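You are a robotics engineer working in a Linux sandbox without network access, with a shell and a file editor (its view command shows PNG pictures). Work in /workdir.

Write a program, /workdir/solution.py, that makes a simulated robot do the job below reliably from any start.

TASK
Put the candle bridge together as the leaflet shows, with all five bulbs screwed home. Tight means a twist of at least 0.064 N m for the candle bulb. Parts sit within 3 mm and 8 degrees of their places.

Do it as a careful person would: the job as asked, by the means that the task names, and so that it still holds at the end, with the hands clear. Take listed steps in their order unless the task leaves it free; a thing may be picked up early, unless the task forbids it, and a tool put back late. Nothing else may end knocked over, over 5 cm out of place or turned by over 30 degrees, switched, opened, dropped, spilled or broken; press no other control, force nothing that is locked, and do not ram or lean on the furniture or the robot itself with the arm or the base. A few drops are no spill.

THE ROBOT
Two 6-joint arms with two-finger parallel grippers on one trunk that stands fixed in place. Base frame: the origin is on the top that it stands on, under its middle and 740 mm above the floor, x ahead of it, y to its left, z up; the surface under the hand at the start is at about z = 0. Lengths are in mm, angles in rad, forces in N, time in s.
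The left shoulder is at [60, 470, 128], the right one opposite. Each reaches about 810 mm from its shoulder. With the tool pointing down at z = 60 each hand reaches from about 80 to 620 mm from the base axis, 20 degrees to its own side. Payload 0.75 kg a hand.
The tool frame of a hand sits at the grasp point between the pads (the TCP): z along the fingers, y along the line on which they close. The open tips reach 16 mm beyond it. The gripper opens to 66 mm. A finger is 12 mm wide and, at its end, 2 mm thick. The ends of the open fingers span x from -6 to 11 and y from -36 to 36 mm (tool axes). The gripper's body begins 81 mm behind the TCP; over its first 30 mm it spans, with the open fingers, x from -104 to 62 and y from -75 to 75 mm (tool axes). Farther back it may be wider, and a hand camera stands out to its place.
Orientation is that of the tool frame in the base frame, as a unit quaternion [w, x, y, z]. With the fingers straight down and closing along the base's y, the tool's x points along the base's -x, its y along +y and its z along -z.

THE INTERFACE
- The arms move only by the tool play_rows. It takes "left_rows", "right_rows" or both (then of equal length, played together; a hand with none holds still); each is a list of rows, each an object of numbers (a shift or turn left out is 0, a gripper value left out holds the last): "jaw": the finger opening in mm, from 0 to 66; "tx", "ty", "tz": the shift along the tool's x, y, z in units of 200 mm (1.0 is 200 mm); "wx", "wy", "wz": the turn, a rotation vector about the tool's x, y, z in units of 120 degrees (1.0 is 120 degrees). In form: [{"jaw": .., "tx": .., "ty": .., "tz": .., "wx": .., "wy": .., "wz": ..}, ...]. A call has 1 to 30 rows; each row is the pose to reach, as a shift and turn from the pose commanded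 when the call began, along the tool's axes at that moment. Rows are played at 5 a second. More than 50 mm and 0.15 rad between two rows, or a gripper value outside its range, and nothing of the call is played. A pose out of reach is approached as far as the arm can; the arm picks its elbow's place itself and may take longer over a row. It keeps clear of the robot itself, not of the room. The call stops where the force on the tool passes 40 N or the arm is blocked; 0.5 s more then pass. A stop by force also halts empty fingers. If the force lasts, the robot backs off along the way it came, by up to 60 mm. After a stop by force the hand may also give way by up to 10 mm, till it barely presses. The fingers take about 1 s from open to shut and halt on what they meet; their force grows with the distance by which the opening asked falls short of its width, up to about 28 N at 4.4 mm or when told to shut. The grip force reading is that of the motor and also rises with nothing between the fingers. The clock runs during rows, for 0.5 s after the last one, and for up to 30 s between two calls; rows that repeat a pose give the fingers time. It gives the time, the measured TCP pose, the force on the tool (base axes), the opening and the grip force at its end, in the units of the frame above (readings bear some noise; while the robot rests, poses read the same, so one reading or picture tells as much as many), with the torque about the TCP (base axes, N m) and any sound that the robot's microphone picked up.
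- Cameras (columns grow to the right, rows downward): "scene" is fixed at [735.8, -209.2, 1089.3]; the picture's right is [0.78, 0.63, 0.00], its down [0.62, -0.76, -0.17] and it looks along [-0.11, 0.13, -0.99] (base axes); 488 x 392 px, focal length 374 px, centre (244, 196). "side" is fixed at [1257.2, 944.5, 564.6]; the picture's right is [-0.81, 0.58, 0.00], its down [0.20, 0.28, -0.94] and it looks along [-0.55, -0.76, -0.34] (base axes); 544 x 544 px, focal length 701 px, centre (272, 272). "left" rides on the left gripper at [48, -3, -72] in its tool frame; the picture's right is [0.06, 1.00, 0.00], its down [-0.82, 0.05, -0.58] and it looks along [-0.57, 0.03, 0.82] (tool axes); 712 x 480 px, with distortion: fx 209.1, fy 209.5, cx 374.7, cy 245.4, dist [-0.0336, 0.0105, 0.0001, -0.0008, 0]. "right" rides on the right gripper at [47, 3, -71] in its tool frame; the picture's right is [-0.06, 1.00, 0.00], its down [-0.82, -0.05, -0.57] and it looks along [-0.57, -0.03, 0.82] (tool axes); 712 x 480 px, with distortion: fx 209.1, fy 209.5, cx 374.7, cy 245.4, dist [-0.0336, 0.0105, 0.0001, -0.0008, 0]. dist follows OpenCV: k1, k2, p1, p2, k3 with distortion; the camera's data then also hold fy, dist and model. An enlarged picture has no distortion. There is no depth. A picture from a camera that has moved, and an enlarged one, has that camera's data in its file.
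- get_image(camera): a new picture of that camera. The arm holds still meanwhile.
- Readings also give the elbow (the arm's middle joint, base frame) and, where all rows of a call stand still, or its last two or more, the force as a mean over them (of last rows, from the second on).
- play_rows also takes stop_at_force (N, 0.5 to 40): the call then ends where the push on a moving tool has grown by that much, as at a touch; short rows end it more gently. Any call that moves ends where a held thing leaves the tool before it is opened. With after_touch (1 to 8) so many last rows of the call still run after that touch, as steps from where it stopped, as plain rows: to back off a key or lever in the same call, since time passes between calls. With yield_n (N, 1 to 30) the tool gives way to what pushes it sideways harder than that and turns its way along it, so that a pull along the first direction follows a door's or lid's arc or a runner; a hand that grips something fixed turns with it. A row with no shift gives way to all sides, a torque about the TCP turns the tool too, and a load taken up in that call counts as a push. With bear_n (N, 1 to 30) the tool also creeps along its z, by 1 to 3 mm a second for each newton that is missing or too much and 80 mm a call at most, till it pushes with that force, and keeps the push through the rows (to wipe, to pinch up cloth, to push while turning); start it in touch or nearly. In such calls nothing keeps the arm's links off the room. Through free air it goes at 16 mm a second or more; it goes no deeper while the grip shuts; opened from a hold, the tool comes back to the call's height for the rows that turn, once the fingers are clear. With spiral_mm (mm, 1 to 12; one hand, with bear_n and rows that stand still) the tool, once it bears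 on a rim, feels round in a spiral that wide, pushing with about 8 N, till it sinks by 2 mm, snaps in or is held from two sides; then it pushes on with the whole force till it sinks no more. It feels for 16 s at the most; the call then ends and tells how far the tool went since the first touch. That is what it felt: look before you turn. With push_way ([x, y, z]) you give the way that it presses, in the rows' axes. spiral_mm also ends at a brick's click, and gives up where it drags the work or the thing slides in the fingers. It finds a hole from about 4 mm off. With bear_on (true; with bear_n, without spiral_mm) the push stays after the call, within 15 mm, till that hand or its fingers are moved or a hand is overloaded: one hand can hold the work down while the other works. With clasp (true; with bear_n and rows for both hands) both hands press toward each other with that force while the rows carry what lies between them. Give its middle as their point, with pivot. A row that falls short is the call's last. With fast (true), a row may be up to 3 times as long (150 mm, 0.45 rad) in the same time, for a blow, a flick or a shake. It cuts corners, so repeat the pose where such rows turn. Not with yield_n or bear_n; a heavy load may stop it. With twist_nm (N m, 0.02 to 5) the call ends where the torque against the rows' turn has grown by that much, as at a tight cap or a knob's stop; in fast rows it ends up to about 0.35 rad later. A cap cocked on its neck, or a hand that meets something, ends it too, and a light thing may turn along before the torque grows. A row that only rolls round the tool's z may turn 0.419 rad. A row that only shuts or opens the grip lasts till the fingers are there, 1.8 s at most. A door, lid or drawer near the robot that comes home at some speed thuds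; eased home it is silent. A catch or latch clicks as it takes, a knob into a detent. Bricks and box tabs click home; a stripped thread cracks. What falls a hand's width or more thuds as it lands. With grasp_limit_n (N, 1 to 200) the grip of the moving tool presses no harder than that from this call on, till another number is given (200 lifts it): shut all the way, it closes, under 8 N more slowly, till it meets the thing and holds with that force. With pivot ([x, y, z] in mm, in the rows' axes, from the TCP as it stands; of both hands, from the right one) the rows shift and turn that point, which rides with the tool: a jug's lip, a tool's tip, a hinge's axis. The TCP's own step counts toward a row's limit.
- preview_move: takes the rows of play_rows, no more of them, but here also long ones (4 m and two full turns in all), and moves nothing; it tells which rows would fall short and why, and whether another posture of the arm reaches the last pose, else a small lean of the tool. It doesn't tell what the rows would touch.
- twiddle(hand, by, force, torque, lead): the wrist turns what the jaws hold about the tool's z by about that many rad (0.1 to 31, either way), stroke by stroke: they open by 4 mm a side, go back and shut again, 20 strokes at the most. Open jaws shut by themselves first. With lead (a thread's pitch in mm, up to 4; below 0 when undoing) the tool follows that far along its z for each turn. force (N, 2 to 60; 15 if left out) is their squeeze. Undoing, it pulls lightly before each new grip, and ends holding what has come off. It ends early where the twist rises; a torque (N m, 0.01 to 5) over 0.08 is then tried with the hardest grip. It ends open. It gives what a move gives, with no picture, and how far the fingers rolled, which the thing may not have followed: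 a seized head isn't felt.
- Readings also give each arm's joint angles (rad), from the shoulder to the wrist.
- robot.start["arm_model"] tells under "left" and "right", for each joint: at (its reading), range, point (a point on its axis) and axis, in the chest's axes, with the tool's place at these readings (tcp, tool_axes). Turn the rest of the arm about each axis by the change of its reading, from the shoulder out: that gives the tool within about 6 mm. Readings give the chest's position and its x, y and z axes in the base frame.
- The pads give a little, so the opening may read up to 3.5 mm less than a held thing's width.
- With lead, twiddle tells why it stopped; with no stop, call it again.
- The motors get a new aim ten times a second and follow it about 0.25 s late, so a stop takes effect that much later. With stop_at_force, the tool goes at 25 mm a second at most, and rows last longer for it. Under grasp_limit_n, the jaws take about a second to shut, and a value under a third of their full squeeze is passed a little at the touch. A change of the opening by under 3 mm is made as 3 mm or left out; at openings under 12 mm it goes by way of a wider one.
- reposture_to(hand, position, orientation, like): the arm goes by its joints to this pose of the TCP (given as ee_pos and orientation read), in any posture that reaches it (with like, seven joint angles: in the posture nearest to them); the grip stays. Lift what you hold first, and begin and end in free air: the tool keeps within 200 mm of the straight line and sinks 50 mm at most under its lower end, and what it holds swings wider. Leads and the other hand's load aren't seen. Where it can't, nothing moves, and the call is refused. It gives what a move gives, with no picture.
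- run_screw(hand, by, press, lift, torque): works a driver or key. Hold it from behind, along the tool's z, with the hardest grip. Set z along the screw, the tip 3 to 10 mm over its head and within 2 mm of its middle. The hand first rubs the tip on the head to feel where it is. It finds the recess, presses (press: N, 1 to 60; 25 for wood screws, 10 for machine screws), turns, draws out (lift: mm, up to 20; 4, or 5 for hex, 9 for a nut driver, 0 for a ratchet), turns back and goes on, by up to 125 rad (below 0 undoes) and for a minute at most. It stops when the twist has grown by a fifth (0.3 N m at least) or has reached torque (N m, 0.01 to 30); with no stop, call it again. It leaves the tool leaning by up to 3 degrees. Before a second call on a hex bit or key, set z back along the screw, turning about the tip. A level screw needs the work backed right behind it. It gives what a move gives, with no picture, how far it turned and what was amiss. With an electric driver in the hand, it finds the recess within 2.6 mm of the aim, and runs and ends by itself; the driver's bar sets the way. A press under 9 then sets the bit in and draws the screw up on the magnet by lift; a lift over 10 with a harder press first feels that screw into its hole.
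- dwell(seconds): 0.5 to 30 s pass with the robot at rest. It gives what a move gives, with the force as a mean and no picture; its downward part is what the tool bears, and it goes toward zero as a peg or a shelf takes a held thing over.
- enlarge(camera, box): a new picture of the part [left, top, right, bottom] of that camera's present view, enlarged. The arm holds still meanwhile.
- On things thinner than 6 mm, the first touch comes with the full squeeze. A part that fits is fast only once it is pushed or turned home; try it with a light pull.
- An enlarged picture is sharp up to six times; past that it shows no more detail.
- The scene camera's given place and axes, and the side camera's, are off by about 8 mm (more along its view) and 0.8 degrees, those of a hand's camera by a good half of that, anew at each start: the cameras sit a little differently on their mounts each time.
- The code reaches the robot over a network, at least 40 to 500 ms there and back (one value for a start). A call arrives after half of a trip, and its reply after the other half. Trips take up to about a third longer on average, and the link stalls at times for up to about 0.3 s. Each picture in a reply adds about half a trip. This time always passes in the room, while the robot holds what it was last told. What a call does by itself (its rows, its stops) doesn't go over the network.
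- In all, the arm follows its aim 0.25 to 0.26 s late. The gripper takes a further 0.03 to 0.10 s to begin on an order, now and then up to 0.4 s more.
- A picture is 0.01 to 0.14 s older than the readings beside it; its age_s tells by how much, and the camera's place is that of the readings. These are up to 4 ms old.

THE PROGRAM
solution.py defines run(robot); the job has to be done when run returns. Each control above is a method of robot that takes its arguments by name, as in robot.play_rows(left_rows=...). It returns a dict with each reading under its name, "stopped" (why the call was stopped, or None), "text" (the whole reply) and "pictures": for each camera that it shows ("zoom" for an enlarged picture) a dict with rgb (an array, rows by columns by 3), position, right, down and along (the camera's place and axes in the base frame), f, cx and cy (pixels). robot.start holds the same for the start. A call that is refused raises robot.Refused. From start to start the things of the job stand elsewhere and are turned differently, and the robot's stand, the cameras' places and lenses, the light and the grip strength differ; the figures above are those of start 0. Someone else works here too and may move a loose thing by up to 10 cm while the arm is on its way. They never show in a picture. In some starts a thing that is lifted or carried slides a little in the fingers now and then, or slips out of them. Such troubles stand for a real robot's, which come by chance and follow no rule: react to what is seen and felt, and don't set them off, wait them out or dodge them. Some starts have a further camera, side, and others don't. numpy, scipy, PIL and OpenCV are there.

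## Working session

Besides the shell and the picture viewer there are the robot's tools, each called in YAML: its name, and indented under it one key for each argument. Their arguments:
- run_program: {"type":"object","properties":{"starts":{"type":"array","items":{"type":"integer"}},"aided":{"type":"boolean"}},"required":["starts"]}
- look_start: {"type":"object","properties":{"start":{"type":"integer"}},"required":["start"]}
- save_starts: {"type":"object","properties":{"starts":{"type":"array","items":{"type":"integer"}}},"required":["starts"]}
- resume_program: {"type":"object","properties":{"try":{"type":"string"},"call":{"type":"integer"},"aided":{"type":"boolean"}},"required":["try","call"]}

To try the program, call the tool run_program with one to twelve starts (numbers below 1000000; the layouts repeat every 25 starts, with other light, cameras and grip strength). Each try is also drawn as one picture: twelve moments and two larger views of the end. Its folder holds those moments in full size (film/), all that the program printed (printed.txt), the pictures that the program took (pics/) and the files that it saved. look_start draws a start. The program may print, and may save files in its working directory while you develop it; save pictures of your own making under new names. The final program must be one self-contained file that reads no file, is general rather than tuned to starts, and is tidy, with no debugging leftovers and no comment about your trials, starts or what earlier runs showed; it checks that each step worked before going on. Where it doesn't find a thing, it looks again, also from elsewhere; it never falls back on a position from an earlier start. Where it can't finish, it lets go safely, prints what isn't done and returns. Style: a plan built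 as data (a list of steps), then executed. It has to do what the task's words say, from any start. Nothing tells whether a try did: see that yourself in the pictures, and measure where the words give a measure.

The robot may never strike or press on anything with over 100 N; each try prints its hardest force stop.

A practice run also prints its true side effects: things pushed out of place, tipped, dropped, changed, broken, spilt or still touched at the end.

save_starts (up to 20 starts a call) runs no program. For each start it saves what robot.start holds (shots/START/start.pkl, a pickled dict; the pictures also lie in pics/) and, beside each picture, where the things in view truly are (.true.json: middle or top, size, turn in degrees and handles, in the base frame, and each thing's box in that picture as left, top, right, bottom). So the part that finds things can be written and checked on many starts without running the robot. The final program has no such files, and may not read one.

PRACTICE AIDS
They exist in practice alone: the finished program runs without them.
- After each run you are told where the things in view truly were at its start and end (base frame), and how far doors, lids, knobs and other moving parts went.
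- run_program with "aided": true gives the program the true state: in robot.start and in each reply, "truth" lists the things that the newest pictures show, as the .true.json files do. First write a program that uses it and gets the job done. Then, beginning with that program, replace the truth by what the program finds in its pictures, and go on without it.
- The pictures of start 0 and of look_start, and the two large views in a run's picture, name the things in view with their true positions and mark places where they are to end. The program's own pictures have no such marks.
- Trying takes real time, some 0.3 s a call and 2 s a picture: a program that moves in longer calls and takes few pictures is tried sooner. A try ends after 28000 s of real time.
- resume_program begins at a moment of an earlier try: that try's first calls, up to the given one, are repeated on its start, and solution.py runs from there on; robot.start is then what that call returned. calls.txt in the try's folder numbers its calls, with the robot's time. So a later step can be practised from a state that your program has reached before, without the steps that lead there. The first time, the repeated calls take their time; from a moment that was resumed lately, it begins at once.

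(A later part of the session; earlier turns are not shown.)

```bash
cd /workdir; cat runs/024_start3/printed.txt | cut -c1-200 | head -40; W=200 dev/L 024_start3 835 1100 | head -170
```

```text
293 ! put a cup in place 5: a cup is not where it was
860 ! screw bulb 1 home: the right arm was stopped: stopped in row 17 (right hand): the held thing left the tool; the commanded pose i
871 ! screw bulb 1 home: the right arm was stopped: stopped in row 27 (right hand): the held thing left the tool; the commanded pose i
977 ! screw bulb 2 home: the right arm was stopped: stopped in row 23 (right hand): the held thing left the tool; the commanded pose i
988 ! screw bulb 2 home: the right arm was stopped: stopped in row 17 (right hand): the held thing left the tool; the commanded pose i
999 ! screw bulb 2 home: the right arm was stopped: stopped in row 22 (right hand): the held thing left the tool; the commanded pose i
1003 ! screw bulb 2 home: a bulb is not in its socket
1022 ! put a bulb in place 2: a bulb is not where it was
1057 ! put a bulb in place 2: the bridge is not where it was
1092 ! put a bulb in place 2: the bridge is not where it was
1092 <run_path>.Abort
1092 END cpu94 seated [4, 5, 5, 1] checked 15 tight 1
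 836 1210 settle [0.2 0.2 1.1] calls 4
 837 1211 grip 0 16.7 Tq [-0.07, 0.01, -0.06] F [2.3, -0.5, 5.9]
 839 1223 before opening Tq [-0.07, -0.12, 0.09] F [-5.3, -6.4, -0.4]
 840 1224 grip 32 32.6 Tq [-0.06, 0.03, 0.05] F [-2.0, -2.7, 0.0]
 842 1235 settle [-0.5 -0.7 -0.8] calls 0
 843 1235 bridge n337 f0.80 l0.49 [-1.6 -0.5 -0.3] [-0. -0.2 -0.4]
 843 1235 bulb_depth bulb n96 f0.79 l0.75 [ 0.4 -0.3 -1.6] 0.9
 843 1235 depth 9.35 [ 424.5 -159.9 108.5]
 847 1239 settle [-0.4 0.4 0.3] calls 4
 848 1241 grip 0 16.7 Tq [0.05, -0.09, 0.13] F [-0.5, -1.7, -2.2]
 850 1250 before opening Tq [-0.03, 0.16, 0.24] F [6.2, 4.5, 1.4]
 851 1251 grip 32 31.6 Tq [0.06, -0.01, 0.02] F [1.5, 0.4, -0.8]
 853 1259 settle [-0.1 0.1 -0.8] calls 0
 854 1259 bridge n341 f0.80 l0.48 [ 0.1 -0. -0.2] [-0.1 -0.2 0.2]
 854 1259 bulb_depth bulb n94 f0.77 l0.73 [ 0.4 -0.3 -0.7] 1.0
 854 1259 depth 10.01 [ 425. -159.9 108.6]
 858 1263 settle [-0.3 0.7 0.2] calls 4
 859 1265 grip 0 16.7 Tq [0.06, -0.05, 0.0] F [-1.9, -2.6, -1.0]
 860 1270 REPLY stopped in row 17 (right hand): the held thing left the tool; the commanded pose is now the measured one []
 860 1270 PRINT Trouble while trying to screw bulb 1 home: the right arm was stopped: stopped in row 17 (right hand): the held thing left the tool; the commanded pose is now the measured one
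 860 1270 before opening Tq [-0.01, -0.01, -0.03] F [0.4, 0.0, 0.8]
 861 1271 grip 10 9.9 Tq [-0.02, 0.0, -0.05] F [-4.3, -2.9, -1.0]
 861 1271 SCREW bridge[ -20 -165]
 861 1271 stroke right h18/0 from -156 arc 328
 863 1277 bridge n408 f0.82 l0.68 [ 3. 3.9 -0.5] [-0.1 -0.1 0.4]
 863 1277 bulb_depth bulb n74 f0.79 l0.68 [ 0.2 -0.3 0.2] 0.5
 863 1277 depth 9.77 [ 427.8 -155.9 108.3]
 864 1279 settle [-0.8 -0.1 -0.9] calls 1
 865 1279 bridge n346 f0.82 l0.61 [-0.3 -0. -0.1] [ 0.1 -0.1 0. ]
 865 1279 bulb_depth bulb n96 f0.76 l0.72 [ 0.2 -0.1 -0.3] 1.0
 865 1279 depth 10.08 [ 427.8 -156.2 108.7]
 869 1283 settle [-0.7 -0.1 -1.6] calls 4
 870 1284 grip 0 16.7 Tq [-0.12, -0.09, -0.07] F [3.7, 3.2, 0.0]
 871 1290 REPLY stopped in row 27 (right hand): the held thing left the tool; the commanded pose is now the measured one []
 871 1290 PRINT Trouble while trying to screw bulb 1 home: the right arm was stopped: stopped in row 27 (right hand): the held thing left the tool; the commanded pose is now the measured one
 871 1290 before opening Tq [0.04, -0.09, -0.04] F [-0.3, 0.8, 1.0]
 872 1292 grip 10 9.9 Tq [-0.09, 0.03, -0.05] F [2.2, 2.5, 0.3]
 872 1292 SCREW bridge[ -20 -165]
 872 1292 stroke right h18/0 from -156 arc 328
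 875 1300 bridge n404 f0.34 l0.16 [ 6.1 4. -1.2] [ 0.3 0.5 -0.1]
 875 1300 bridge n383 f0.79 l0.59 [13.1 5.3 -0.6] [-0.2 -0.2 2. ]
 875 1300 bulb_depth bulb n70 f0.77 l0.60 [ 0.4 -0.4 0.8] 0.5
 875 1300 depth 9.32 [ 441.2 -150.8 108.2]
 876 1302 settle [-0.6 0.5 -1.3] calls 1
 877 1302 bridge n350 f0.82 l0.55 [-0.4 0.1 -0.1] [ 0.1 -0.2 0. ]
 877 1302 bulb_depth bulb n94 f0.77 l0.72 [ 0.3 -0.1 -0.7] 1.2
 877 1302 depth 10.01 [ 441.2 -151.1 108.7]
 880 1305 settle [-0. 0.3 -0.8] calls 3
 881 1307 grip 0 16.7 Tq [0.09, -0.18, -0.18] F [-2.4, -2.7, -0.6]
 882 1313 before opening Tq [-0.02, -0.02, 0.25] F [6.2, 6.8, -1.6]
 883 1314 grip 32 31.6 Tq [-0.01, 0.04, 0.04] F [7.5, 7.7, 0.6]
 885 1321 settle [-0.5 -0.5 -0.8] calls 1
 886 1321 bridge n349 f0.82 l0.54 [-0.5 0.2 -0.3] [-0. -0.2 0. ]
 886 1321 bulb_depth bulb n94 f0.78 l0.74 [ 0.4 -0.4 -0. ] 1.2
 886 1321 depth 10.01 [ 441.1 -151. 108.5]
 887 1323 TAKE left bulb [580.5 356.8 37.7] tilt0 h23/45 jaw32 > bridge[-20 -82] 2.8 cpu72
 891 1339 update [('bulb', [516, 355, 37], 0, 0.68), ('bulb', [581, 356, 37], 0, 0.64)]
 891 1339 pinpoint bulb n50 f0.82 l0.71 [-0.3 -1.7 -1.5] 3.6 [581. 354.3 36.2] tilt3
 893 1341 pinpoint bulb n140 f0.75 l0.58 [-0.1 1.1 1.2] 2.7 [580.9 355.4 37.4] tilt0
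 899 1348 ease 14.4/1.5 8.7/1.3 3.8/0.2 1.0/1.3 0.2/1.6 miss [1.5 0.6 0.2] owed [-1.3 -0.5 -0.6] F [2.9, 0.5, 0.0]
 901 1351 grip 0 16.7 Tq [0.09, -0.07, 0.0] F [-9.0, -0.3, 0.5]
 903 1353 check_grip bulb n121 f0.79 l0.66 [-0. 2. 0.9] 1.5
 903 1353 INSERT bulb bridge[-20 -82] h23/44 jaw32 q [-1. 0.6 1.1 -0. 0.7 0.1]
 905 1358 check_grip bulb n77 f0.80 l0.68 [-0.3 0.6 -0.2] 1.7
 905 1358 bridge n288 f0.78 l0.62 [-0.6 0.4 -0.1] [ 0.1 -0. 0.3]
 907 1360 check_grip bulb n94 f0.79 l0.70 [-0.1 0. 0. ] 0.5
 907 1360 bridge n381 f0.79 l0.67 [-0. -0. 0.2] [ 0.1 -0.1 -0.2]
 915 1370 ease 10.8/0.3 8.4/0.1 5.8/0.4 2.9/1.1 2.1/0.2 1.7/0.5 0.1/0.6 miss [-0.2 0.5 0.1] owed [ 0.2 -0.5 -1.4] F [-4.8, 4.9, 4.4]
 916 1370 check_grip bulb n82 f0.76 l0.69 [-0. 0. -0.1] 0.6
 916 1370 let go, foot off rest [-0.3 0.1 -0.5] F [-4.8, 4.9, 4.4]
 917 1371 before opening Tq [-0.21, -0.01, 0.01] F [-1.3, 2.6, 0.8]
 918 1372 grip 32 32.6 Tq [0.11, 0.08, 0.05] F [1.1, -1.6, 2.4]
 920 1374 bridge n259 f0.80 l0.51 [ 0.3 -1. -0.6] [ 0.1 -0.1 -0.3]
 920 1374 check_seats bulb n86 f0.83 l0.69 [-0.2 0.6 0.1] 0.9
 920 1374 seats [('bulb', True, 0)]
 920 1374 SCREW bridge[-20 -82]
 920 1374 stroke right h18/0 from -152 arc 328
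 925 1394 bridge n616 f0.79 l0.62 [-0.2 0.2 -0.2] [ 0.1 -0.1 0.1]
 925 1394 bulb_depth bulb n70 f0.80 l0.71 [ 0. 0. -0.7] 0.7
 925 1394 depth 4.89 [430.9 -69.4 132.6]
 927 1397 settle [-0.5 -1.8 -7.1] calls 2
 928 1397 bridge n578 f0.81 l0.53 [0.1 0.5 0.2] [-0.2 0.1 0.1]
 928 1397 bulb_depth bulb n109 f0.77 l0.73 [ 0.1 -0.3 0.3] 1.1
 928 1397 depth 4.63 [431.2 -69. 133. ]
 932 1401 settle [ 0.4 0.4 -0.8] calls 4
 933 1402 grip 0 16.7 Tq [-0.12, 0.06, -0.09] F [3.6, 2.9, -0.3]
 935 1414 before opening Tq [-0.12, 0.03, 0.05] F [0.2, -0.9, 2.0]
 936 1415 grip 32 32.3 Tq [0.06, -0.02, 0.05] F [-8.0, -9.7, -4.2]
 939 1427 settle [ 0.2 -0. 0.4] calls 1
 940 1427 bridge n603 f0.81 l0.56 [-0.7 -0.1 -0.2] [ 0.1 -0.1 -0. ]
 940 1427 bulb_depth bulb n96 f0.76 l0.73 [ 0.1 -0. -1.8] 0.9
 940 1427 depth 6.38 [430.5 -69.7 132.6]
 944 1431 settle [ 1.1 -0.1 -2.9] calls 4
 945 1433 grip 0 16.7 Tq [0.07, -0.23, 0.05] F [-0.6, 0.1, -0.8]
 947 1444 before opening Tq [-0.12, 0.17, 0.06] F [4.2, 3.1, 5.3]
 948 1445 grip 32 32.6 Tq [0.03, -0.05, 0.04] F [-7.1, -9.0, -3.6]
 950 1457 settle [-0.7 -0.8 -0.9] calls 0
 951 1457 bridge n614 f0.81 l0.58 [-2.9 -1.5 0. ] [ 0.1 -0. -0.4]
 951 1457 bulb_depth bulb n94 f0.75 l0.65 [ 0.1 0. -1.9] 1.2
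 951 1457 depth 8.30 [428.2 -71.1 132.8]
 953 1459 settle [ 0.3 -0.5 -0.1] calls 2
 954 1461 grip 0 16.7 Tq [-0.12, 0.04, 0.04] F [7.1, 6.4, 1.4]
 956 1472 before opening Tq [0.04, -0.11, 0.11] F [-9.4, -12.1, 0.0]
 957 1473 grip 32 32.6 Tq [-0.1, 0.0, 0.1] F [-6.9, -8.4, -3.1]
 959 1484 settle [ 0.3 -0.6 -0.3] calls 0
 960 1484 bridge n598 f0.81 l0.62 [-2. -0.2 -0.5] [ 0. -0.1 -0.4]
 960 1484 bulb_depth bulb n96 f0.74 l0.63 [ 0.3 -0.3 -1.3] 1.2
 960 1484 depth 9.62 [426.3 -71.2 132.3]
 964 1489 settle [0.3 1.3 0.6] calls 4
 965 1490 grip 0 16.7 Tq [0.11, -0.08, 0.11] F [-6.1, -6.5, 0.5]
 966 1497 before opening Tq [-0.01, -0.01, 0.2] F [3.0, 4.9, 0.3]
 967 1498 grip 32 31.6 Tq [-0.03, 0.06, 0.02] F [8.4, 8.6, 2.2]
 970 1506 settle [ 0.8 0.7 -1.1] calls 2
 971 1506 bridge n591 f0.82 l0.66 [-0.4 -0.1 -0.2] [-0. -0.2 -0. ]
 971 1506 bulb_depth bulb n94 f0.76 l0.54 [ 0.3 -0.3 -0.8] 0.6
 971 1506 depth 10.37 [426.2 -71.3 132.6]
 975 1510 settle [-0.4 -0.8 1.7] calls 4
 976 1512 grip 0 16.7 Tq [-0.01, 0.06, 0.0] F [0.2, -0.9, 2.7]
 977 1517 REPLY stopped in row 23 (right hand): the held thing left the tool; the commanded pose is now the measured one []
 977 1517 PRINT Trouble while trying to screw bulb 2 home: the right arm was stopped: stopped in row 23 (right hand): the held thing left the tool; the commanded pose is now the measured one
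 977 1517 before opening Tq [0.08, -0.13, -0.01] F [0.3, 0.3, 1.4]
 978 1518 grip 10 9.9 Tq [0.05, -0.03, -0.08] F [-7.4, -8.7, -3.2]
 978 1518 SCREW bridge[-20 -82]
 978 1518 stroke right h18/0 from -152 arc 328
 981 1527 bridge n597 f0.75 l0.30 [ 5.4 3.8 -1.4] [ 0.8 -0.1 0.2]
 981 1527 bulb_depth bulb n62 f0.61 l0.43 [-0.4 2. -3.2] 2.1
 981 1527 depth 13.59 [431.9 -67.5 131.4]
 983 1530 settle [ 0.4 -0.4 -2.2] calls 2
 984 1530 bridge n592 f0.83 l0.65 [-0.3 2.4 -0. ] [-0.1 -0. 0. ]
 984 1530 bulb_depth bulb n110 f0.77 l0.71 [ 0.1 -0.4 3.2] 1.2
 984 1530 depth 10.37 [432. -63.2 132.8]
 986 1532 settle [ 0. -0.2 0.8] calls 2
 987 1534 grip 0 16.7 Tq [-0.17, 0.18, 0.08] F [5.0, 4.0, 9.1]
 988 1538 REPLY stopped in row 17 (right hand): the held thing left the tool; the commanded pose is now the measured one []
 988 1538 PRINT Trouble while trying to screw bulb 2 home: the right arm was stopped: stopped in row 17 (right hand): the held thing left the tool; the commanded pose is now the measured one
 988 1538 before opening Tq [0.07, -0.06, -0.09] F [-4.5, -4.8, -1.7]
 989 1539 grip 10 9.9 Tq [0.02, -0.04, 0.02] F [-6.5, -7.9, -2.7]
 989 1539 SCREW bridge[-20 -82]
 989 1539 stroke right h18/0 from -340 arc 136
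 991 1546 bridge n785 f0.83 l0.70 [ 2. 4. -0.1] [0.3 0. 0. ]
 991 1546 bulb_depth bulb n56 f0.80 l0.66 [-0.3 0.4 1. ] 0.4
 991 1546 depth 9.38 [434.1 -59.5 132.7]
 992 1548 settle [ 0.5 0.1 -1. ] calls 1
 993 1548 bridge n929 f0.83 l0.57 [-0.4 -0.2 -0.2] [-0. -0.2 -0. ]
 993 1548 bulb_depth bulb n96 f0.79 l0.68 [ 0. -0.1 -0.3] 0.5
 993 1548 depth 9.66 [433.6 -59.1 132.6]
 997 1552 settle [ 1.1 0.2 -0.8] calls 4
 998 1553 grip 0 16.7 Tq [0.05, -0.08, 0.05] F [-7.3, -9.0, 0.7]
 999 1559 REPLY stopped in row 22 (right hand): the held thing left the tool; the commanded pose is now the measured one []
 999 1559 PRINT Trouble while trying to screw bulb 2 home: the right arm was stopped: stopped in row 22 (right hand): the held thing left the tool; the commanded pose is now the measured one
 999 1559 before opening Tq [0.06, 0.02, -0.01] F [-5.0, -5.4, -3.5]
1000 1560 grip 10 10.2 Tq [0.11, -0.03, 0.09] F [-4.9, -5.6, -4.7]
1000 1560 SCREW bridge[-20 -82]
1000 1560 stroke right h19/15 from -236 arc 164
1003 1572 bridge n454 f0.82 l0.33 [ 0.2 -2. 0.3] [-0.1 1.5 -0.6]
1003 1572 bulb_depth bulb n62 f0.20 l0.13 [-0.2 -0.1 -1.1] 2.3
1003 1572 PRINT Trouble while trying to screw bulb 2 home: a bulb is not in its socket
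1019 1579 SURVEY {'bridge': ([442.0, 23.0], 6.2), 'rack': ([517.0, -339.0], -0.1), 'stand': ([518.0, 322.0], 0.1), 'leaflet': ([291.0, -30.0], 3.4), 'edge': ([734.0, 0.0], 0.0)} [0, 0, 0, 4]
1019 1579 TAKE right bulb [365. -50.6 28. ] tilt0 h17/24 jaw32 > bridge[-20 -82] 2.1 cpu82
1022 1594 update []
1022 1594 PRINT Trouble while trying to put a bulb in place 2: a bulb is not where it was
1039 1602 SURVEY {'bridge': ([442.0, 23.0], 6.2), 'rack': ([517.0, -339.0], -0.1), 'stand': ([518.0, 322.0], 0.1), 'leaflet': ([291.0, -30.0], 3.4), 'edge': ([734.0, 0.0], 0.0)} [0, 0, 0, 3]
1039 1602 TAKE left bulb [516.5 355.9 37.7] tilt0 h23/35 jaw32 > bridge[-20 -82] 2.8 cpu86
1041 1614 update [('bulb', [452, 356, 37], 0, 0.71), ('bulb', [516, 356, 37], 0, 0.68)]
1041 1614 pinpoint bulb n60 f0.83 l0.78 [ 0.3 -0.3 0.2] 0.8 [516.8 356.4 37.9] tilt0
1043 1616 pinpoint bulb n138 f0.80 l0.76 [-0.3 -0. 0.5] 0.2 [516.4 356.4 38.5] tilt0
1049 1624 ease 17.3/0.7 12.0/1.1 6.8/0.6 2.0/0.4 -1.0/0.4 miss [-0.3 0.3 -1. ] owed [ 0.3 -0.6 0.7] F [0.1, -0.4, 2.8]
1051 1626 grip 0 16.7 Tq [0.03, -0.05, -0.02] F [0.6, -0.2, 1.1]
1053 1628 check_grip bulb n118 f0.74 l0.67 [-1.3 0. -0.1] 0.7
1053 1628 INSERT bulb bridge[-20 -82] h22/34 jaw32 q [-1. 0.7 0.9 0.1 1. -0. ]
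```

```bash
cd /workdir; ls dev runs; grep -n "twist_nm\|twiddle" dev/*.py | cut -c1-220; grep -l "twiddle\|twist_nm" runs/*/calls.txt; cat dev/xbase.py
```

```text
dev:
L
a.txt
a1.py
a2.py
a3.py
a4.py
a5.py
a6.py
a7.py
a8.py
a9.py
all_src.py
b.txt
base0.py
br0.pkl
br6.pkl
br8.pkl
build.py
dimfit.py
ed.py
fit0.py
fix.pkl
lib.py
p1.py
p2.py
p3.py
p4.py
parts.pkl
plot.py
q1.py
q2.py
q3.py
q4.py
q5.py
r1.py
r2.py
r3.py
r4.py
r5.py
s1.py
s2.py
s3.py
s4.py
s5.py
s6.py
s7.py
s8.py
s9.py
show.py
side0.npy
v1.py
v2.py
v3.py
v4.py
v5.py
v6.py
vlog.py
worlds.pkl
x1.py
x10.py
x2.py
x3.py
x4.py
x5.py
x6.py
x7.py
x8.py
x9.py
xbase.py
xlog.py

runs:
003_start4
004_start0
005_start0
006_start0
007_start0
007_start6
007_start8
008_start0
009_start0
010_start0
011_start0
012_start0
013_start0
014_start0
015_start0
015_start1
015_start10
015_start11
015_start2
015_start3
015_start4
015_start5
015_start6
015_start7
015_start8
015_start9
016_start12
016_start13
016_start14
016_start15
016_start16
016_start17
016_start18
016_start19
016_start20
016_start21
016_start22
016_start23
017_start0
018_start0
018_start3
019_start0
020_start0
021_start0
022_start0
023_start0
024_start0
024_start1
024_start3
dev/x2.py:11:            L.read(robot.twiddle(hand='left',by=3.1,force=15,lead=1.8));L.command=L.q-SAG;print(L.reply['text'][:500].split('t:')[0]);rd(L,'tw');print(L.tool[:3,3])
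dev/x4.py:14:    r=robot.twiddle(hand='left',by=1.0,force=15,torque=0.08,lead=1.8);print(extra(r),r['t']-a.reply['t'])
runs/011_start0/calls.txt
runs/014_start0/calls.txt
import pickle, time
np.set_printoptions(precision=2,suppress=True,linewidth=170)
LOG=[]
def keep(tag,view,arm=None,**kw):
    LOG.append(dict(tag=tag,pic=dict(rgb=np.clip(view.rgb,0,255).astype(np.uint8),f=view.f,cx=view.middle[0]+.5,cy=view.middle[1]+.5),T=view.T.copy(),tool=None if arm is None else arm.tool,opening=None if arm is None else arm.opening,side=None if arm is None else arm.side,**kw))
def save(): pickle.dump(LOG,open('log.pkl','wb'))
def rough_fingers(T,w):
    return [(Hull([(x,s*(w/2+y),z) for x,y,z in [(-8,-1,17),(13,-1,17),(-8,4,17),(13,4,17),(-25,-1,-75),(25,-1,-75),(-25,55,-70),(25,55,-70),(-20,60,-45),(22,60,-45)]]),T) for s in(-1,1)]
def radial(a,p,tilt=0,roll=0,daz=0):
    return pose(tool_axes(np.arctan2(p[1]-a.shoulder[1],p[0]-a.shoulder[0])+daz*DEG,tilt*DEG,roll*DEG),p)
def jgo(a,T):
    q=a.joints_for(T)
    if not within_limits(q): print('LIMIT',q);return False
    a.follow(q[None]);return True
def sight(a,B,zoom=2,at=None,extra=(),verbose=True):
    v=a.look(zoom,at);T0=v.T.copy()
    f=fit_edges([v],B,v.eye.copy(),a.camera_spread()*1.2,rough_fingers(a.tool,a.opening)+list(extra))
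    v.T=inverse(f.moved(pose()))@v.T
    f=fit_edges([v],B,v.eye.copy(),spread_of(4,.02),rough_fingers(v.T@inverse(a.mount),a.opening)+list(extra),search=False)
    v.T=inverse(f.moved(pose()))@v.T;d=twist_between(T0,v.T)
    if f.found>.5: a.learn(v.T,f.cov)
    if verbose: print('sight',a.side,'%.2f'%f.found,f.count,d[:3],d[3:]/DEG)
    return v
def xcal(a,Tb):
    B=placed(BRIDGE,Tb);s=a.outward
    for (x,y,z),tilt,roll,daz in (((-20,150,230),10,0,0),((0,110,230),25,70,0),((-10,60,240),35,170*s*0+150,0),((10,180,200),20,-80,-50*s),((-40,120,220),35,-20,45*s),((0,100,220),15,-150,0),((-20,200,170),45,0,-20*s)):
        if jgo(a,radial(a,apply(Tb,(x,y*s,z)),tilt,roll,daz)):
            keep('cal',sight(a,B,1.6),a)
    print((a.amiss*AMISS*([1000]*6+[1]*3+[1000]*3+[1]*3+[1000]*2)).round(1));print((np.sqrt(np.diag(a.doubt))*AMISS*([1000]*6+[1]*3+[1000]*3+[1]*3+[1000]*2)).round(1))
def truth_bridge(robot):
    t=[t for t in robot.start['truth'] if t['name']=='candle bridge'][0]
    return pose(rot_z((t['yaw']-90)*DEG),(t['centre'][0],t['centre'][1],0))
def fixed_look(robot,cam,T,at,zoom):
    p=robot.start['pictures'][cam];size=np.array(p['rgb'].shape[1::-1],float);l=apply(inverse(T),at);c=np.array([p['cx'],p['cy']])+p['f']*l[:2]/l[2]
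    c=np.clip(c-size/zoom/2,0,size-size/zoom)
    return View(robot.enlarge(camera=cam,box=[int(round(x)) for x in (*c,*(c+size/zoom))])['pictures']['zoom'],T)
rough_fingers=fingers
def fitpart(v,kind,T,spread,screens,search=True):
    sh=SHAPES[kind];f=fit_edges([v],[(sh,T)],apply(T,sh.centre),spread,screens,search=search,blur=1.3);return f.moved(T),f
def grasp_pose(Tp,h,R,zp=11): return pose(R,apply(Tp,(0,0,h))-R@[4.5,0,zp])
def rd(a,tag=''):
    r=a.reply;s=a.side;print(tag,'t%.0f'%r['t'],'F',r[s+'_force'],'Tq',r[s+'_torque'],'open',r[s+'_opening'],r[s+'_gripper_force'],r['stopped'] or '', [l for l in r['text'].split('\n') if 'sound' in l.lower() or 'hear' in l.lower()])
def inhand(a,kind,G,tag):
    T=a.tool@G;v=a.look(3,apply(T,SHAPES[kind].centre*.6));T=a.tool@G
    T2,f=fitpart(v,kind,T,spread_of(2,.08),fingers(a.tool,a.opening));G2=inverse(a.tool)@T2
    print(tag,'inhand %.2f'%f.found,f.count,'foot',G2[:3,3],'axis',G2[:3,2]*57.3,'sd',np.sqrt(np.diag(f.cov))*[1,1,1,57,57,57]);keep(tag,v,a,kind=kind,part=T2);return G2
def xpick(a,kind,foot,h,tilt,roll,force=200,daz=0,axis=UP):
    Tp=axis_pose(foot,axis);R=radial(a,foot,tilt,roll,daz)[:3,:3];w=SHAPES[kind].r*2+14
    a.jaw=float(w);T=grasp_pose(Tp,h,R)
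    jgo(a,shifted(T,(0,0,150)));jgo(a,shifted(T,-R[:,2]*60))
    v=a.look(3,apply(Tp,SHAPES[kind].centre));Tp,f=fitpart(v,kind,Tp,spread_of((4,4,.7),.01),fingers(a.tool,a.opening));keep('pre',v,a,kind=kind,part=Tp)
    print(kind,'seen',Tp[:3,3],'%.2f'%f.found)
    T=grasp_pose(Tp,h,R);a.settle(shifted(T,-R[:,2]*25));print('miss',a.settle(T))
    t0=a.tool;a.grip(0,force);rd(a,'grip');print('moved by grip',twist_between(t0,a.tool)[:3])
    G=inverse(a.tool)@Tp;print('expected foot',G[:3,3],G[:3,2]*57.3)
    a.slide(shifted(a.tool,(0,0,30)),10);rd(a,'lift');G=inhand(a,kind,G,'lifted');a.slide(shifted(a.tool,(0,0,190-a.tool[2,3])));return G
def aligned(a,G,foot,R):
    R=turn(turn_onto(R@G[:3,2],UP))@R;return pose(R,foot-R@G[:3,3])
def xplace(a,kind,G,mouth,R,depth,B,off=(0,0,0),high=210):
    mouth=np.array(mouth)
    T=aligned(a,G,mouth+[0,0,15],R);jgo(a,shifted(T,(0,0,max(high-T[2,3],20))));a.slide(T)
    G=inhand(a,kind,G,'over');keep('w',sight(a,B,1.6,mouth,[(SHAPES[kind],a.tool@G)]),a)
    T=aligned(a,G,mouth+[0,0,3]+off,R);print('miss',a.settle(T,(.6,.6,1.5),G[:3,3],10));rd(a,'above')
    for d in depth:
        a.slide(aligned(a,G,mouth+[0,0,-d]+off,R),4,touching=True);rd(a,'down %d %s'%(d,apply(a.tool,G[:3,3])-mouth))
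    return inhand(a,kind,G,'in')
def xrelease(a,kind,G,B):
    Tp=a.tool@G;a.grip(SHAPES[kind].r*2+12);a.slide(shifted(a.tool,-a.tool[:3,2]*45+[0,0,10]),10)
    keep('after',a.look(3,Tp[:3,3]),a);a.slide(shifted(a.tool,(0,0,max(10,220-a.tool[2,3]))))
def ckpt(robot,name,**things):
    arms=[a for a in things.values() if isinstance(a,Arm)]
    for a in arms: a.robot=None
    pickle.dump(things,open(name+'.pkl','wb'))
    for a in arms: a.robot=robot
    print('CKPT',name,'t',arms[0].reply['t'])
def extra(r):
    return [l for l in r['text'].split('\n') if not any(l.startswith(k) for k in('t:','left_','right_','chest','left joints','right joints'))]
def strokes(a,top,n,force,span=2.4,parts=3,press=1.0,hh=18):
    for k in range(n):
        a.grip(30)
        q=a.q.copy();q[5]=-span/2;a.play(np.linspace(a.q,q,int(abs(a.q[5]-q[5])/.14)+2)[1:])
        v=a.look(4,top+[0,0,15]);Tp,f=fitpart(v,'bulb',pose(p=top-[0,0,7]),spread_of((.5,.5,4),.015),fingers(a.tool,a.opening))
        print('stroke',k,'force',force,'depth',Tp[:3,3]-top,'tilt',Tp[:2,2]*57,'%.2f'%f.found)
        T=grasp_pose(pose(p=np.r_[top[:2],Tp[2,3]]),hh,turn(turn_onto(a.tool[:3,2],-UP))@a.tool[:3,:3]);a.settle(T)
        a.grip(0,force);T0=a.tool
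        for j in range(parts):
            P=np.array([nudged(T0,np.r_[0,0,-press-.3*s,0,0,-s],top) for s in np.linspace(j*span/parts,(j+1)*span/parts,8)[1:]])
            a.play(a.joints_for(P),touching=True);r=a.reply
            print('    lag5 %.1f'%((a.q-a.command)[5]*1000),'Tq',r['left_torque'],'F',r['left_force'],r['left_opening'],r['left_gripper_force'],(a.tool[:3,3]-P[-1][:3,3]).round(1),extra(r))
import sys,types
def register():
    m=types.ModuleType('sol');sys.modules['sol']=m
    for k,c in list(globals().items()):
        if isinstance(c,type) and c.__module__ in(__name__,'builtins','__main__') and k[0].isupper(): c.__module__='sol';setattr(m,k,c)
register()
def restore(robot,path):
    d=pickle.load(open(path,'rb'))
    for a in d.values():
        if isinstance(a,Arm): a.robot=robot
    return d
```

```bash
cd /workdir; cat runs/024_start0/printed.txt | cut -c1-160 | head -40; W=170 dev/L 024_start0 1130 1600 | grep -v "bridge n\|check_seats\|seats \[" | head -150
```

```text
355 ! put a cup in place 5: the fingers do not get round a cup
449 ! put a cup in place 5: the cup does not go in
528 ! put a cup in place 5: the cup does not go in
607 ! put a cup in place 5: the cup does not go in
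712 ! put a cup in place 5: the cup does not go in
808 ! put a cup in place 5: the cup does not go in
891 ! put a cup in place 5: the cup does not go in
905 ! put a cup in place 5: a cup is not where it was
1127 ! put a cup in place 2: a cup is not where it was
1536 ! screw bulb 1 home: the right arm was stopped: stopped in row 21 (right hand): the held thing left the tool; the commanded pose i
1536 <run_path>.Abort
1536 END cpu96 seated [4, 5, 5, 1] checked 15 tight 0
1141 1737 SURVEY {'bridge': ([444.0, 9.0], -0.0), 'rack': ([499.0, -326.0], -0.0), 'stand': ([514.0, 339.0], -1.6), 'leaflet': ([238.0, 37.0], -1.7), 'edge': ([714.0, 0.0
1141 1737 TAKE right cup [ 445.2 -323.4 18.4] tilt4 h9/12 jaw50 > bridge[-20 -82] 2.2 cpu73
1143 1752 update [('sleeve', [405, -341, 41], 0, 0.62), ('cup', [445, -323, 17], 0, 0.46)]
1143 1752 pinpoint cup n113 f0.80 l0.73 [-0.2 0.1 0.3] 0.7 [ 445.1 -323.3 18.1] tilt0
1145 1755 pinpoint cup n284 f0.78 l0.59 [ 0.4 0.2 -0.4] 0.7 [ 445.5 -323.1 17.7] tilt0
1151 1765 ease 17.2/1.0 12.7/0.9 7.1/1.6 3.5/1.1 -0.8/0.4 miss [-0.4 -0. -0.8] owed [ 0.2 0. -0. ] F [1.3, 0.7, 1.8]
1153 1768 grip 0 34.0 Tq [0.05, 0.09, 0.0] F [1.6, 1.2, 1.5]
1155 1770 check_grip cup n287 f0.80 l0.72 [-0.4 -0.3 -0.3] 0.3
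1155 1770 INSERT cup bridge[-20 -82] h7/11 jaw50 q [0.8 0.5 1.1 0. 1.2 0. ]
1157 1774 check_grip cup n210 f0.72 l0.59 [-0. 0. -0.1] 0.3
1159 1777 check_grip cup n207 f0.69 l0.58 [ 0.1 0. -0.1] 0.1
1171 1794 ease 11.2/0.3 10.4/0.2 8.6/0.2 6.1/0.1 3.7/0.5 3.0/0.3 0.5/0.3 0.5/0.4 0.7/0.4 0.8/0.4 -1.5/0.2 miss [-0. 0.2 -1.5] owed [ 0.6 -0.3 -0.6] F [3.0, 4.1, 1.2]
1172 1794 check_grip cup n188 f0.72 l0.61 [-0. -0. -0.] 0.4
1179 1804 ease 49.0/0.5 38.3/0.6 33.3/0.8 25.9/0.5 17.5/0.6 7.9/0.5 0.2/0.5 miss [-0.4 0.3 0.2] owed [ 0.7 -0.8 -2.9] F [0.8, 0.8, 2.7]
1179 1804 let go, foot off rest [-0.5 0.6 4. ] F [0.8, 0.8, 2.7]
1180 1805 before opening Tq [0.09, -0.05, 0.04] F [0.8, 1.4, 0.1]
1181 1807 grip 50 50.0 Tq [0.04, 0.03, 0.02] F [-3.2, -2.6, -1.0]
1183 1809 TAKE right cup [ 645.5 -239.7 13.6] tilt28 h9/35r-19 jaw50 > bridge[ -20 -165] 2.5 cpu75
1185 1815 update [('cup', [645, -239, 14], 35, 0.43)]
1185 1815 pinpoint cup n132 f0.75 l0.63 [ 0.5 0.1 -0.9] 2.6 [ 646.1 -239.8 13.7] tilt34
1187 1818 pinpoint cup n292 f0.80 l0.73 [-0.3 -0.2 0.5] 0.2 [ 645.8 -240. 14.2] tilt34
1192 1826 ease 12.8/1.7 9.0/2.1 4.4/1.0 -0.1/1.4 miss [ 0.7 -1.2 0.3] owed [-0.2 2.1 0.3] F [-11.8, -6.0, 0.8]
1194 1829 grip 0 34.8 Tq [-0.03, 0.1, -0.04] F [5.8, 4.0, 4.6]
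1196 1831 check_grip cup n264 f0.78 l0.71 [ 3.3 -0.2 -0.6] 1.3
1196 1831 INSERT cup bridge[ -20 -165] h11/34 jaw50 q [ 0.6 0.2 1.9 0.2 0.5 -0.4]
1198 1835 check_grip cup n189 f0.74 l0.62 [ 0.2 0.3 -0.2] 0.2
1200 1838 check_grip cup n187 f0.78 l0.70 [-0.2 -0.3 0.3] 0.2
1208 1850 ease 12.3/0.2 9.8/0.2 7.3/0.5 5.7/0.3 4.0/0.1 2.2/0.9 0.0/0.2 miss [-0. 0.2 0. ] owed [ 0.1 0.2 -0. ] F [1.0, 0.8, 3.2]
1209 1850 check_grip cup n169 f0.77 l0.69 [-0.1 0. 0.1] 0.2
1216 1860 ease 47.3/0.7 38.2/0.7 27.4/0.5 18.9/0.3 8.3/0.7 0.5/0.9 -1.8/0.8 miss [-0.4 -0.7 -1.8] owed [0.8 0.3 1.1] F [-0.6, 0.9, 2.3]
1216 1860 let go, foot off rest [-0.7 -0.4 2.3] F [-0.6, 0.9, 2.3]
1217 1861 before opening Tq [0.01, 0.02, 0.06] F [2.6, 2.5, 0.5]
1218 1862 grip 50 49.7 Tq [0.01, -0.05, -0.05] F [1.1, 2.2, 1.0]
1220 1864 TAKE right sleeve [ 464.5 -220.2 30.1] tilt56 h48/55 jaw35 > bridge[-20 165] 3.1 cpu77
1222 1869 update [('sleeve', [463, -219, 26], 57, 0.87)]
1222 1869 pinpoint sleeve n93 f0.80 l0.70 [ 0.1 -0.4 0.6] 0.9 [ 463.9 -220.3 26.6] tilt57
1224 1872 pinpoint sleeve n200 f0.78 l0.66 [-0. -0.2 0.6] 0.0 [ 463.9 -220.5 27.2] tilt57
1230 1881 ease 12.0/1.8 10.8/0.8 7.0/0.4 2.2/0.6 -2.3/0.8 miss [-0.9 0. -2.3] owed [0.9 0.4 0.9] F [-2.6, -0.9, 1.9]
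1232 1884 grip 0 20.8 Tq [-0.14, 0.11, -0.01] F [4.8, 2.4, 5.6]
1234 1886 check_grip sleeve n167 f0.79 l0.40 [-2.4 -0.9 -0.1] 1.2
1234 1886 SETDOWN sleeve table[328 -30] h46/53
1236 1895 check_grip sleeve n164 f0.72 l0.38 [ 0. 0.1 -0.1] 0.0
1246 1910 ease 7.3/0.7 3.7/0.9 1.2/0.5 1.1/0.4 1.2/0.5 1.2/0.7 1.2/0.9 1.2/1.2 1.1/1.4 miss [0.5 1.3 1.1] owed [ 0.1 -3.4 -6.5] F [-1.5, 0.5, 6.4]
1246 1910 let go, foot off rest [ 0.8 1.8 -0.4] F [-1.5, 0.5, 6.4]
1247 1911 before opening Tq [0.2, -0.05, 0.02] F [-0.3, 0.6, 3.3]
1248 1912 grip 36 35.6 Tq [0.05, 0.0, 0.09] F [1.1, 1.3, 0.7]
1249 1914 TAKE left sleeve [329. -30. 30.] tilt0 h48/24 jaw35 > bridge[-20 165] 2.1 cpu81
1253 1930 update [('sleeve', [330, -27, 29], 0, 0.55)]
1253 1930 pinpoint sleeve n88 f0.81 l0.65 [ 0.9 -1.1 -2.1] 0.3 [330.9 -28.9 27.9] tilt0
1255 1933 pinpoint sleeve n193 f0.84 l0.79 [-0.3 0.5 1. ] 0.1 [330.6 -28.4 28.9] tilt0
1261 1942 ease 15.7/0.9 9.4/0.7 6.0/2.2 1.8/0.3 -0.6/0.6 miss [ 0.2 0.6 -0.6] owed [-0.1 0. 0.6] F [1.0, -1.7, 2.3]
1263 1945 grip 0 20.8 Tq [0.05, 0.06, -0.02] F [0.0, 0.8, 1.0]
1265 1947 check_grip sleeve n163 f0.84 l0.81 [ 1.2 -0.3 0.5] 0.4
1265 1947 INSERT sleeve bridge[-20 165] h46/23 jaw35 q [-0.7 0.2 1.7 0. 0.9 0.1]
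1267 1951 check_grip sleeve n116 f0.83 l0.75 [ 0.1 -0. -0.1] 0.2
1269 1955 check_grip sleeve n117 f0.80 l0.65 [-0.1 0.1 0.2] 0.1
1278 1967 ease 11.8/0.7 11.3/0.9 8.1/0.2 5.7/0.5 4.2/0.8 1.4/0.8 1.1/0.1 -0.7/0.4 miss [ 0.4 -0.1 -0.7] owed [-0.1 0.3 0.3] F [0.8, -0.9, 2.3]
1279 1967 check_grip sleeve n114 f0.79 l0.62 [ 0.1 -0.1 -0.2] 0.1
1286 1977 ease 43.4/0.6 35.3/0.5 26.4/0.4 17.1/0.1 7.2/0.3 0.9/0.8 -2.6/0.2 miss [-0.1 -0.1 -2.6] owed [-0.2 0.2 1.3] F [1.7, -1.4, 4.0]
1286 1977 let go, foot off rest [-0.3 -0.2 1.3] F [1.7, -1.4, 4.0]
1287 1978 before opening Tq [0.09, 0.03, 0.06] F [2.0, -1.8, 1.8]
1288 1979 grip 36 35.6 Tq [0.05, 0.02, 0.05] F [-2.1, 0.4, 0.9]
1290 1981 TAKE right sleeve [ 562.6 -366.4 42. ] tilt0 h48/45 jaw35 > bridge[-20 82] 2.5 cpu84
1293 1994 update [('sleeve', [562, -366, 41], 0, 0.65)]
1293 1994 pinpoint sleeve n86 f0.75 l0.66 [-0.1 1.2 -0.7] 0.4 [ 562.5 -365.5 41.3] tilt0
1295 1997 pinpoint sleeve n237 f0.74 l0.65 [ 0.2 -0.8 0.9] 0.1 [ 562.6 -366.3 42.1] tilt0
1302 2007 ease 16.3/1.4 12.1/1.6 7.4/1.8 3.7/0.5 0.7/0.4 -1.6/0.2 miss [ 0.2 -0.1 -1.6] owed [-0.5 0.8 1. ] F [-0.6, -1.1, 1.4]
1304 2010 grip 0 20.2 Tq [-0.05, 0.0, 0.07] F [-1.6, 0.1, 0.7]
1306 2012 check_grip sleeve n191 f0.66 l0.59 [-1.3 -1.3 -0.4] 1.1
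1306 2012 INSERT sleeve bridge[-20 82] h46/46 jaw35 q [1. 0.6 1.1 0. 0.6 0. ]
1308 2018 check_grip sleeve n134 f0.77 l0.72 [ 0.2 0.1 -0.1] 0.7
1310 2021 check_grip sleeve n134 f0.78 l0.69 [ 0.2 0.2 -0.1] 0.6
1319 2033 ease 10.9/1.3 8.6/0.5 5.7/0.9 6.3/0.3 6.1/0.7 3.2/0.9 1.8/1.0 -3.3/0.8 miss [-0.5 -0.6 -3.3] owed [ 0.3 -0.1 0.8] F [6.4, 8.5, 0.4]
1320 2033 check_grip sleeve n133 f0.78 l0.73 [0.5 0.7 0.5] 5.2
1325 2040 ease 25.5/0.9 20.5/0.6 17.0/0.8 12.6/0.7 9.9/1.0 miss [-0. 1. 9.9] owed [ 0.3 -1.8 -8.6] F [4.2, 6.2, 1.9]
1325 2040 let go, foot off rest [-2. -1.7 35.5] F [4.2, 6.2, 1.9]
1326 2041 before opening Tq [0.1, -0.14, -0.01] F [-1.1, -1.9, -2.5]
1327 2043 grip 36 36.2 Tq [0.05, -0.01, -0.03] F [-3.1, -1.8, -1.2]
1329 2045 TAKE right sleeve [ 405.5 -341.5 42. ] tilt0 h48/35 jaw35 > bridge[-20 0] 2.3 cpu86
1331 2050 update [('sleeve', [405, -341, 41], 0, 0.82)]
1331 2050 pinpoint sleeve n78 f0.77 l0.62 [ 0.7 -0.1 -0.9] 0.3 [ 406.6 -341.6 41.1] tilt0
1333 2053 pinpoint sleeve n184 f0.76 l0.65 [ 0.1 -0.3 0.2] 0.4 [ 406.7 -341.9 41.3] tilt0
1340 2063 ease 16.6/0.5 12.6/1.4 7.6/1.1 2.0/0.4 1.4/1.1 0.0/0.5 miss [-0.5 0.1 0. ] owed [ 0.4 0. -0.7] F [-0.2, 1.0, 2.8]
1342 2066 grip 0 20.8 Tq [-0.02, 0.04, -0.08] F [2.6, 0.4, 1.1]
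1344 2068 check_grip sleeve n183 f0.74 l0.67 [-1. -1.3 0.7] 0.8
1344 2068 INSERT sleeve bridge[-20 0] h47/35 jaw35 q [0.9 0.5 1.2 0. 0.9 0. ]
1346 2073 check_grip sleeve n131 f0.75 l0.60 [-0. -0.1 -0.2] 0.4
1348 2076 check_grip sleeve n132 f0.76 l0.58 [-0.1 -0.1 0. ] 0.1
1356 2088 ease 6.7/0.2 4.0/0.5 3.7/0.2 3.2/0.4 1.6/1.3 1.2/0.9 0.0/0.8 miss [-0.7 0.2 0. ] owed [ 1.3 -0.1 -1.7] F [3.9, 6.1, 3.3]
1357 2088 check_grip sleeve n132 f0.75 l0.58 [-0. -0.1 0.1] 0.1
1361 2094 ease 41.6/0.8 34.9/0.9 29.4/0.6 23.7/0.7 miss [-0.6 0.3 23.7] owed [ 1.3 0.1 -5.6] F [1.1, 2.7, 2.5]
1361 2094 let go, foot off rest [-0.7 0.7 28.2] F [1.1, 2.7, 2.5]
1362 2095 before opening Tq [0.15, -0.08, 0.01] F [-2.7, -2.8, -3.1]
1363 2096 grip 36 35.6 Tq [0.03, -0.03, -0.03] F [-3.8, -2.9, -2.2]
1365 2098 TAKE right sleeve [ 297.4 -357.1 30. ] tilt0 h48/12 jaw35 > bridge[-20 -82] 2.1 cpu88
1367 2103 update [('sleeve', [297, -357, 29], 0, 0.7)]
1367 2103 pinpoint sleeve n84 f0.84 l0.77 [ 0.8 0.6 -2.1] 0.0 [ 298.3 -356.6 27.9] tilt0
1369 2106 pinpoint sleeve n193 f0.84 l0.78 [-0.3 -0.2 1.1] 0.1 [ 298. -356.8 28.9] tilt0
1374 2114 ease 15.0/1.1 10.1/0.4 5.0/1.1 0.1/0.7 miss [-0.5 -0.5 0.1] owed [-0.1 0.6 0.2] F [0.2, -0.2, 2.9]
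1376 2117 grip 0 20.5 Tq [-0.11, 0.06, -0.04] F [0.4, 1.9, 0.4]
1378 2119 check_grip sleeve n165 f0.80 l0.67 [-0.7 -1. 0.8] 0.5
1378 2119 INSERT sleeve bridge[-20 -82] h47/11 jaw35 q [ 0.8 0.5 1.1 0. 1.3 -0. ]
1380 2123 check_grip sleeve n120 f0.80 l0.64 [-0. 0. -0.2] 0.2
1382 2127 check_grip sleeve n120 f0.80 l0.65 [0. 0. 0.] 0.0
1388 2135 ease 7.7/1.0 6.4/0.6 4.8/0.9 4.0/0.3 -0.3/1.0 miss [-1. -0.3 -0.3] owed [1.1 0.3 0.5] F [8.9, 7.4, 2.7]
1389 2135 check_grip sleeve n116 f0.80 l0.64 [-0. -0. 0.] 0.0
1399 2149 ease 46.9/0.8 33.5/1.0 28.5/0.5 18.5/0.4 10.1/0.2 2.0/0.4 1.5/0.1 0.7/0.0 0.6/0.1 -0.2/0.1 miss [-0.1 -0.1 -0.2] owed [ 0.1 -0. -2.6] F [1.8, 4.1, 1.7]
1399 2149 let go, foot off rest [0. 0.5 3.6] F [1.8, 4.1, 1.7]
1400 2150 before opening Tq [0.18, -0.08, 0.04] F [1.2, 1.3, -2.3]
1401 2151 grip 36 36.5 Tq [0.0, 0.02, 0.03] F [2.6, 2.5, -0.8]
1403 2153 TAKE right sleeve [ 326.7 -434.2 11. ] tilt90 h48/55 jaw35 > bridge[ -20 -165] 2.5 cpu91
1405 2158 update [('sleeve', [326, -434, 10], 90, 0.63)]
1405 2158 pinpoint sleeve n92 f0.76 l0.40 [-0.8 -0.6 -1.5] 0.6 [ 325.6 -435.1 9.4] tilt89
1407 2161 pinpoint sleeve n200 f0.89 l0.88 [0.3 0.2 0.4] 0.8 [ 326. -434.9 9.8] tilt88
1413 2170 ease 16.6/1.3 11.3/0.9 6.1/0.5 1.5/1.4 0.2/0.7 miss [0.5 0.5 0.2] owed [-0.4 -0.5 -0.1] F [0.8, 1.0, 1.0]
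1415 2173 grip 0 20.8 Tq [0.07, -0.06, 0.02] F [1.9, 0.6, -0.3]
1417 2175 check_grip sleeve n193 f0.80 l0.70 [-0.7 -0.6 -0.4] 0.6
1417 2175 INSERT sleeve bridge[ -20 -165] h48/55 jaw35 q [ 1. 0.6 1.2 -0.9 1.7 2. ]
1419 2181 check_grip sleeve n104 f0.81 l0.72 [ 0.5 -0.7 -0.1] 2.1
1421 2184 check_grip sleeve n104 f0.81 l0.71 [-0. 0. 0.] 0.1
1432 2199 ease 14.2/0.9 12.2/1.7 11.9/2.9 7.3/1.5 4.4/0.7 3.0/0.7 1.1/0.4 0.8/0.3 0.7/0.3 -1.0/0.3 miss [ 0.1 0.3 -1. ] owed [-0.3 -1.2 0.1] F [1.6, 4.3, 0.5]
1433 2199 check_grip sleeve n105 f0.81 l0.68 [-0. -0. -0.1] 0.4
1440 2209 ease 25.1/0.7 22.3/0.3 16.5/0.6 10.3/0.9 6.7/0.8 1.4/1.3 -0.8/1.3 miss [ 0.7 -1.1 -0.8] owed [-0.8 1.5 -2.6] F [-0.2, -1.1, 7.0]
1440 2209 let go, foot off rest [ 1.2 -0.4 26.9] F [-0.2, -1.1, 7.0]
1441 2210 before opening Tq [-0.01, 0.02, -0.09] F [1.3, 2.3, 3.6]
1442 2211 grip 36 35.6 Tq [0.02, -0.04, 0.01] F [0.8, 1.3, 1.5]
1444 2213 INSPECT sleeve
1447 2224 TAKE left bulb [451.4 376.1 37.7] tilt0 h23/65 jaw32 > bridge[ -20 -165] 4.5 cpu93
1449 2231 update [('bulb', [515, 373, 37], 0, 0.65), ('bulb', [450, 375, 37], 0, 0.65)]
1449 2231 pinpoint bulb n52 f0.78 l0.62 [0.5 0.6 0.1] 0.2 [451.1 375.9 37.9] tilt0
1451 2234 pinpoint bulb n144 f0.77 l0.69 [0.6 1.5 0.9] 0.8 [451.7 377.4 38.8] tilt1
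1457 2244 ease 17.8/2.2 13.6/1.6 9.4/1.2 5.2/1.3 0.2/0.2 miss [-0.2 -0.1 0.2] owed [-1.1 -0.1 -1.1] F [1.6, 0.2, 2.9]
1459 2247 grip 0 16.7 Tq [0.12, -0.03, 0.03] F [-3.0, -1.2, 1.8]
1461 2249 check_grip bulb n117 f0.72 l0.65 [-0.4 0.3 -1.4] 0.7
1461 2249 INSERT bulb bridge[ -20 -165] h24/65 jaw32 q [-1. 0.9 0.9 -0.8 0.4 0.9]
1464 2258 check_grip bulb n65 f0.77 l0.65 [ 0.1 -0.4 -0.1] 0.3
1466 2263 check_grip bulb n81 f0.78 l0.66 [-0. 0.1 -0.1] 0.1
1473 2273 ease 10.7/0.3 9.8/0.2 8.3/0.8 5.2/2.1 1.4/1.2 -0.1/1.5 miss [-0.4 1.5 -0.1] owed [-0.3 -1.7 1.2] F [-0.7, 3.0, 3.9]
1474 2273 check_grip bulb n70 f0.78 l0.71 [-0.2 0.3 -0.1] 0.8
1474 2273 let go, foot off rest [-1.2 1.1 -0.6] F [-0.7, 3.0, 3.9]
1475 2275 before opening Tq [0.11, 0.02, -0.02] F [4.5, -4.5, 2.7]
1476 2276 grip 32 32.7 Tq [0.05, 0.07, -0.06] F [2.9, -3.3, 1.2]
1478 2278 SCREW bridge[ -20 -165]
1478 2278 stroke right h18/0 from -156 arc 328
1483 2300 bulb_depth bulb n74 f0.79 l0.64 [ 0.2 -0.1 -0.1] 0.7
1483 2300 depth 4.32 [ 423.4 -155.9 108.7]
1485 2303 settle [ 0.7 -1.2 -1.6] calls 2
1486 2303 bulb_depth bulb n109 f0.80 l0.73 [-0. -0.1 -0. ] 1.2
1486 2303 depth 4.32 [ 423.5 -155.8 108.7]
1490 2308 settle [1.3 0.1 0.6] calls 4
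```

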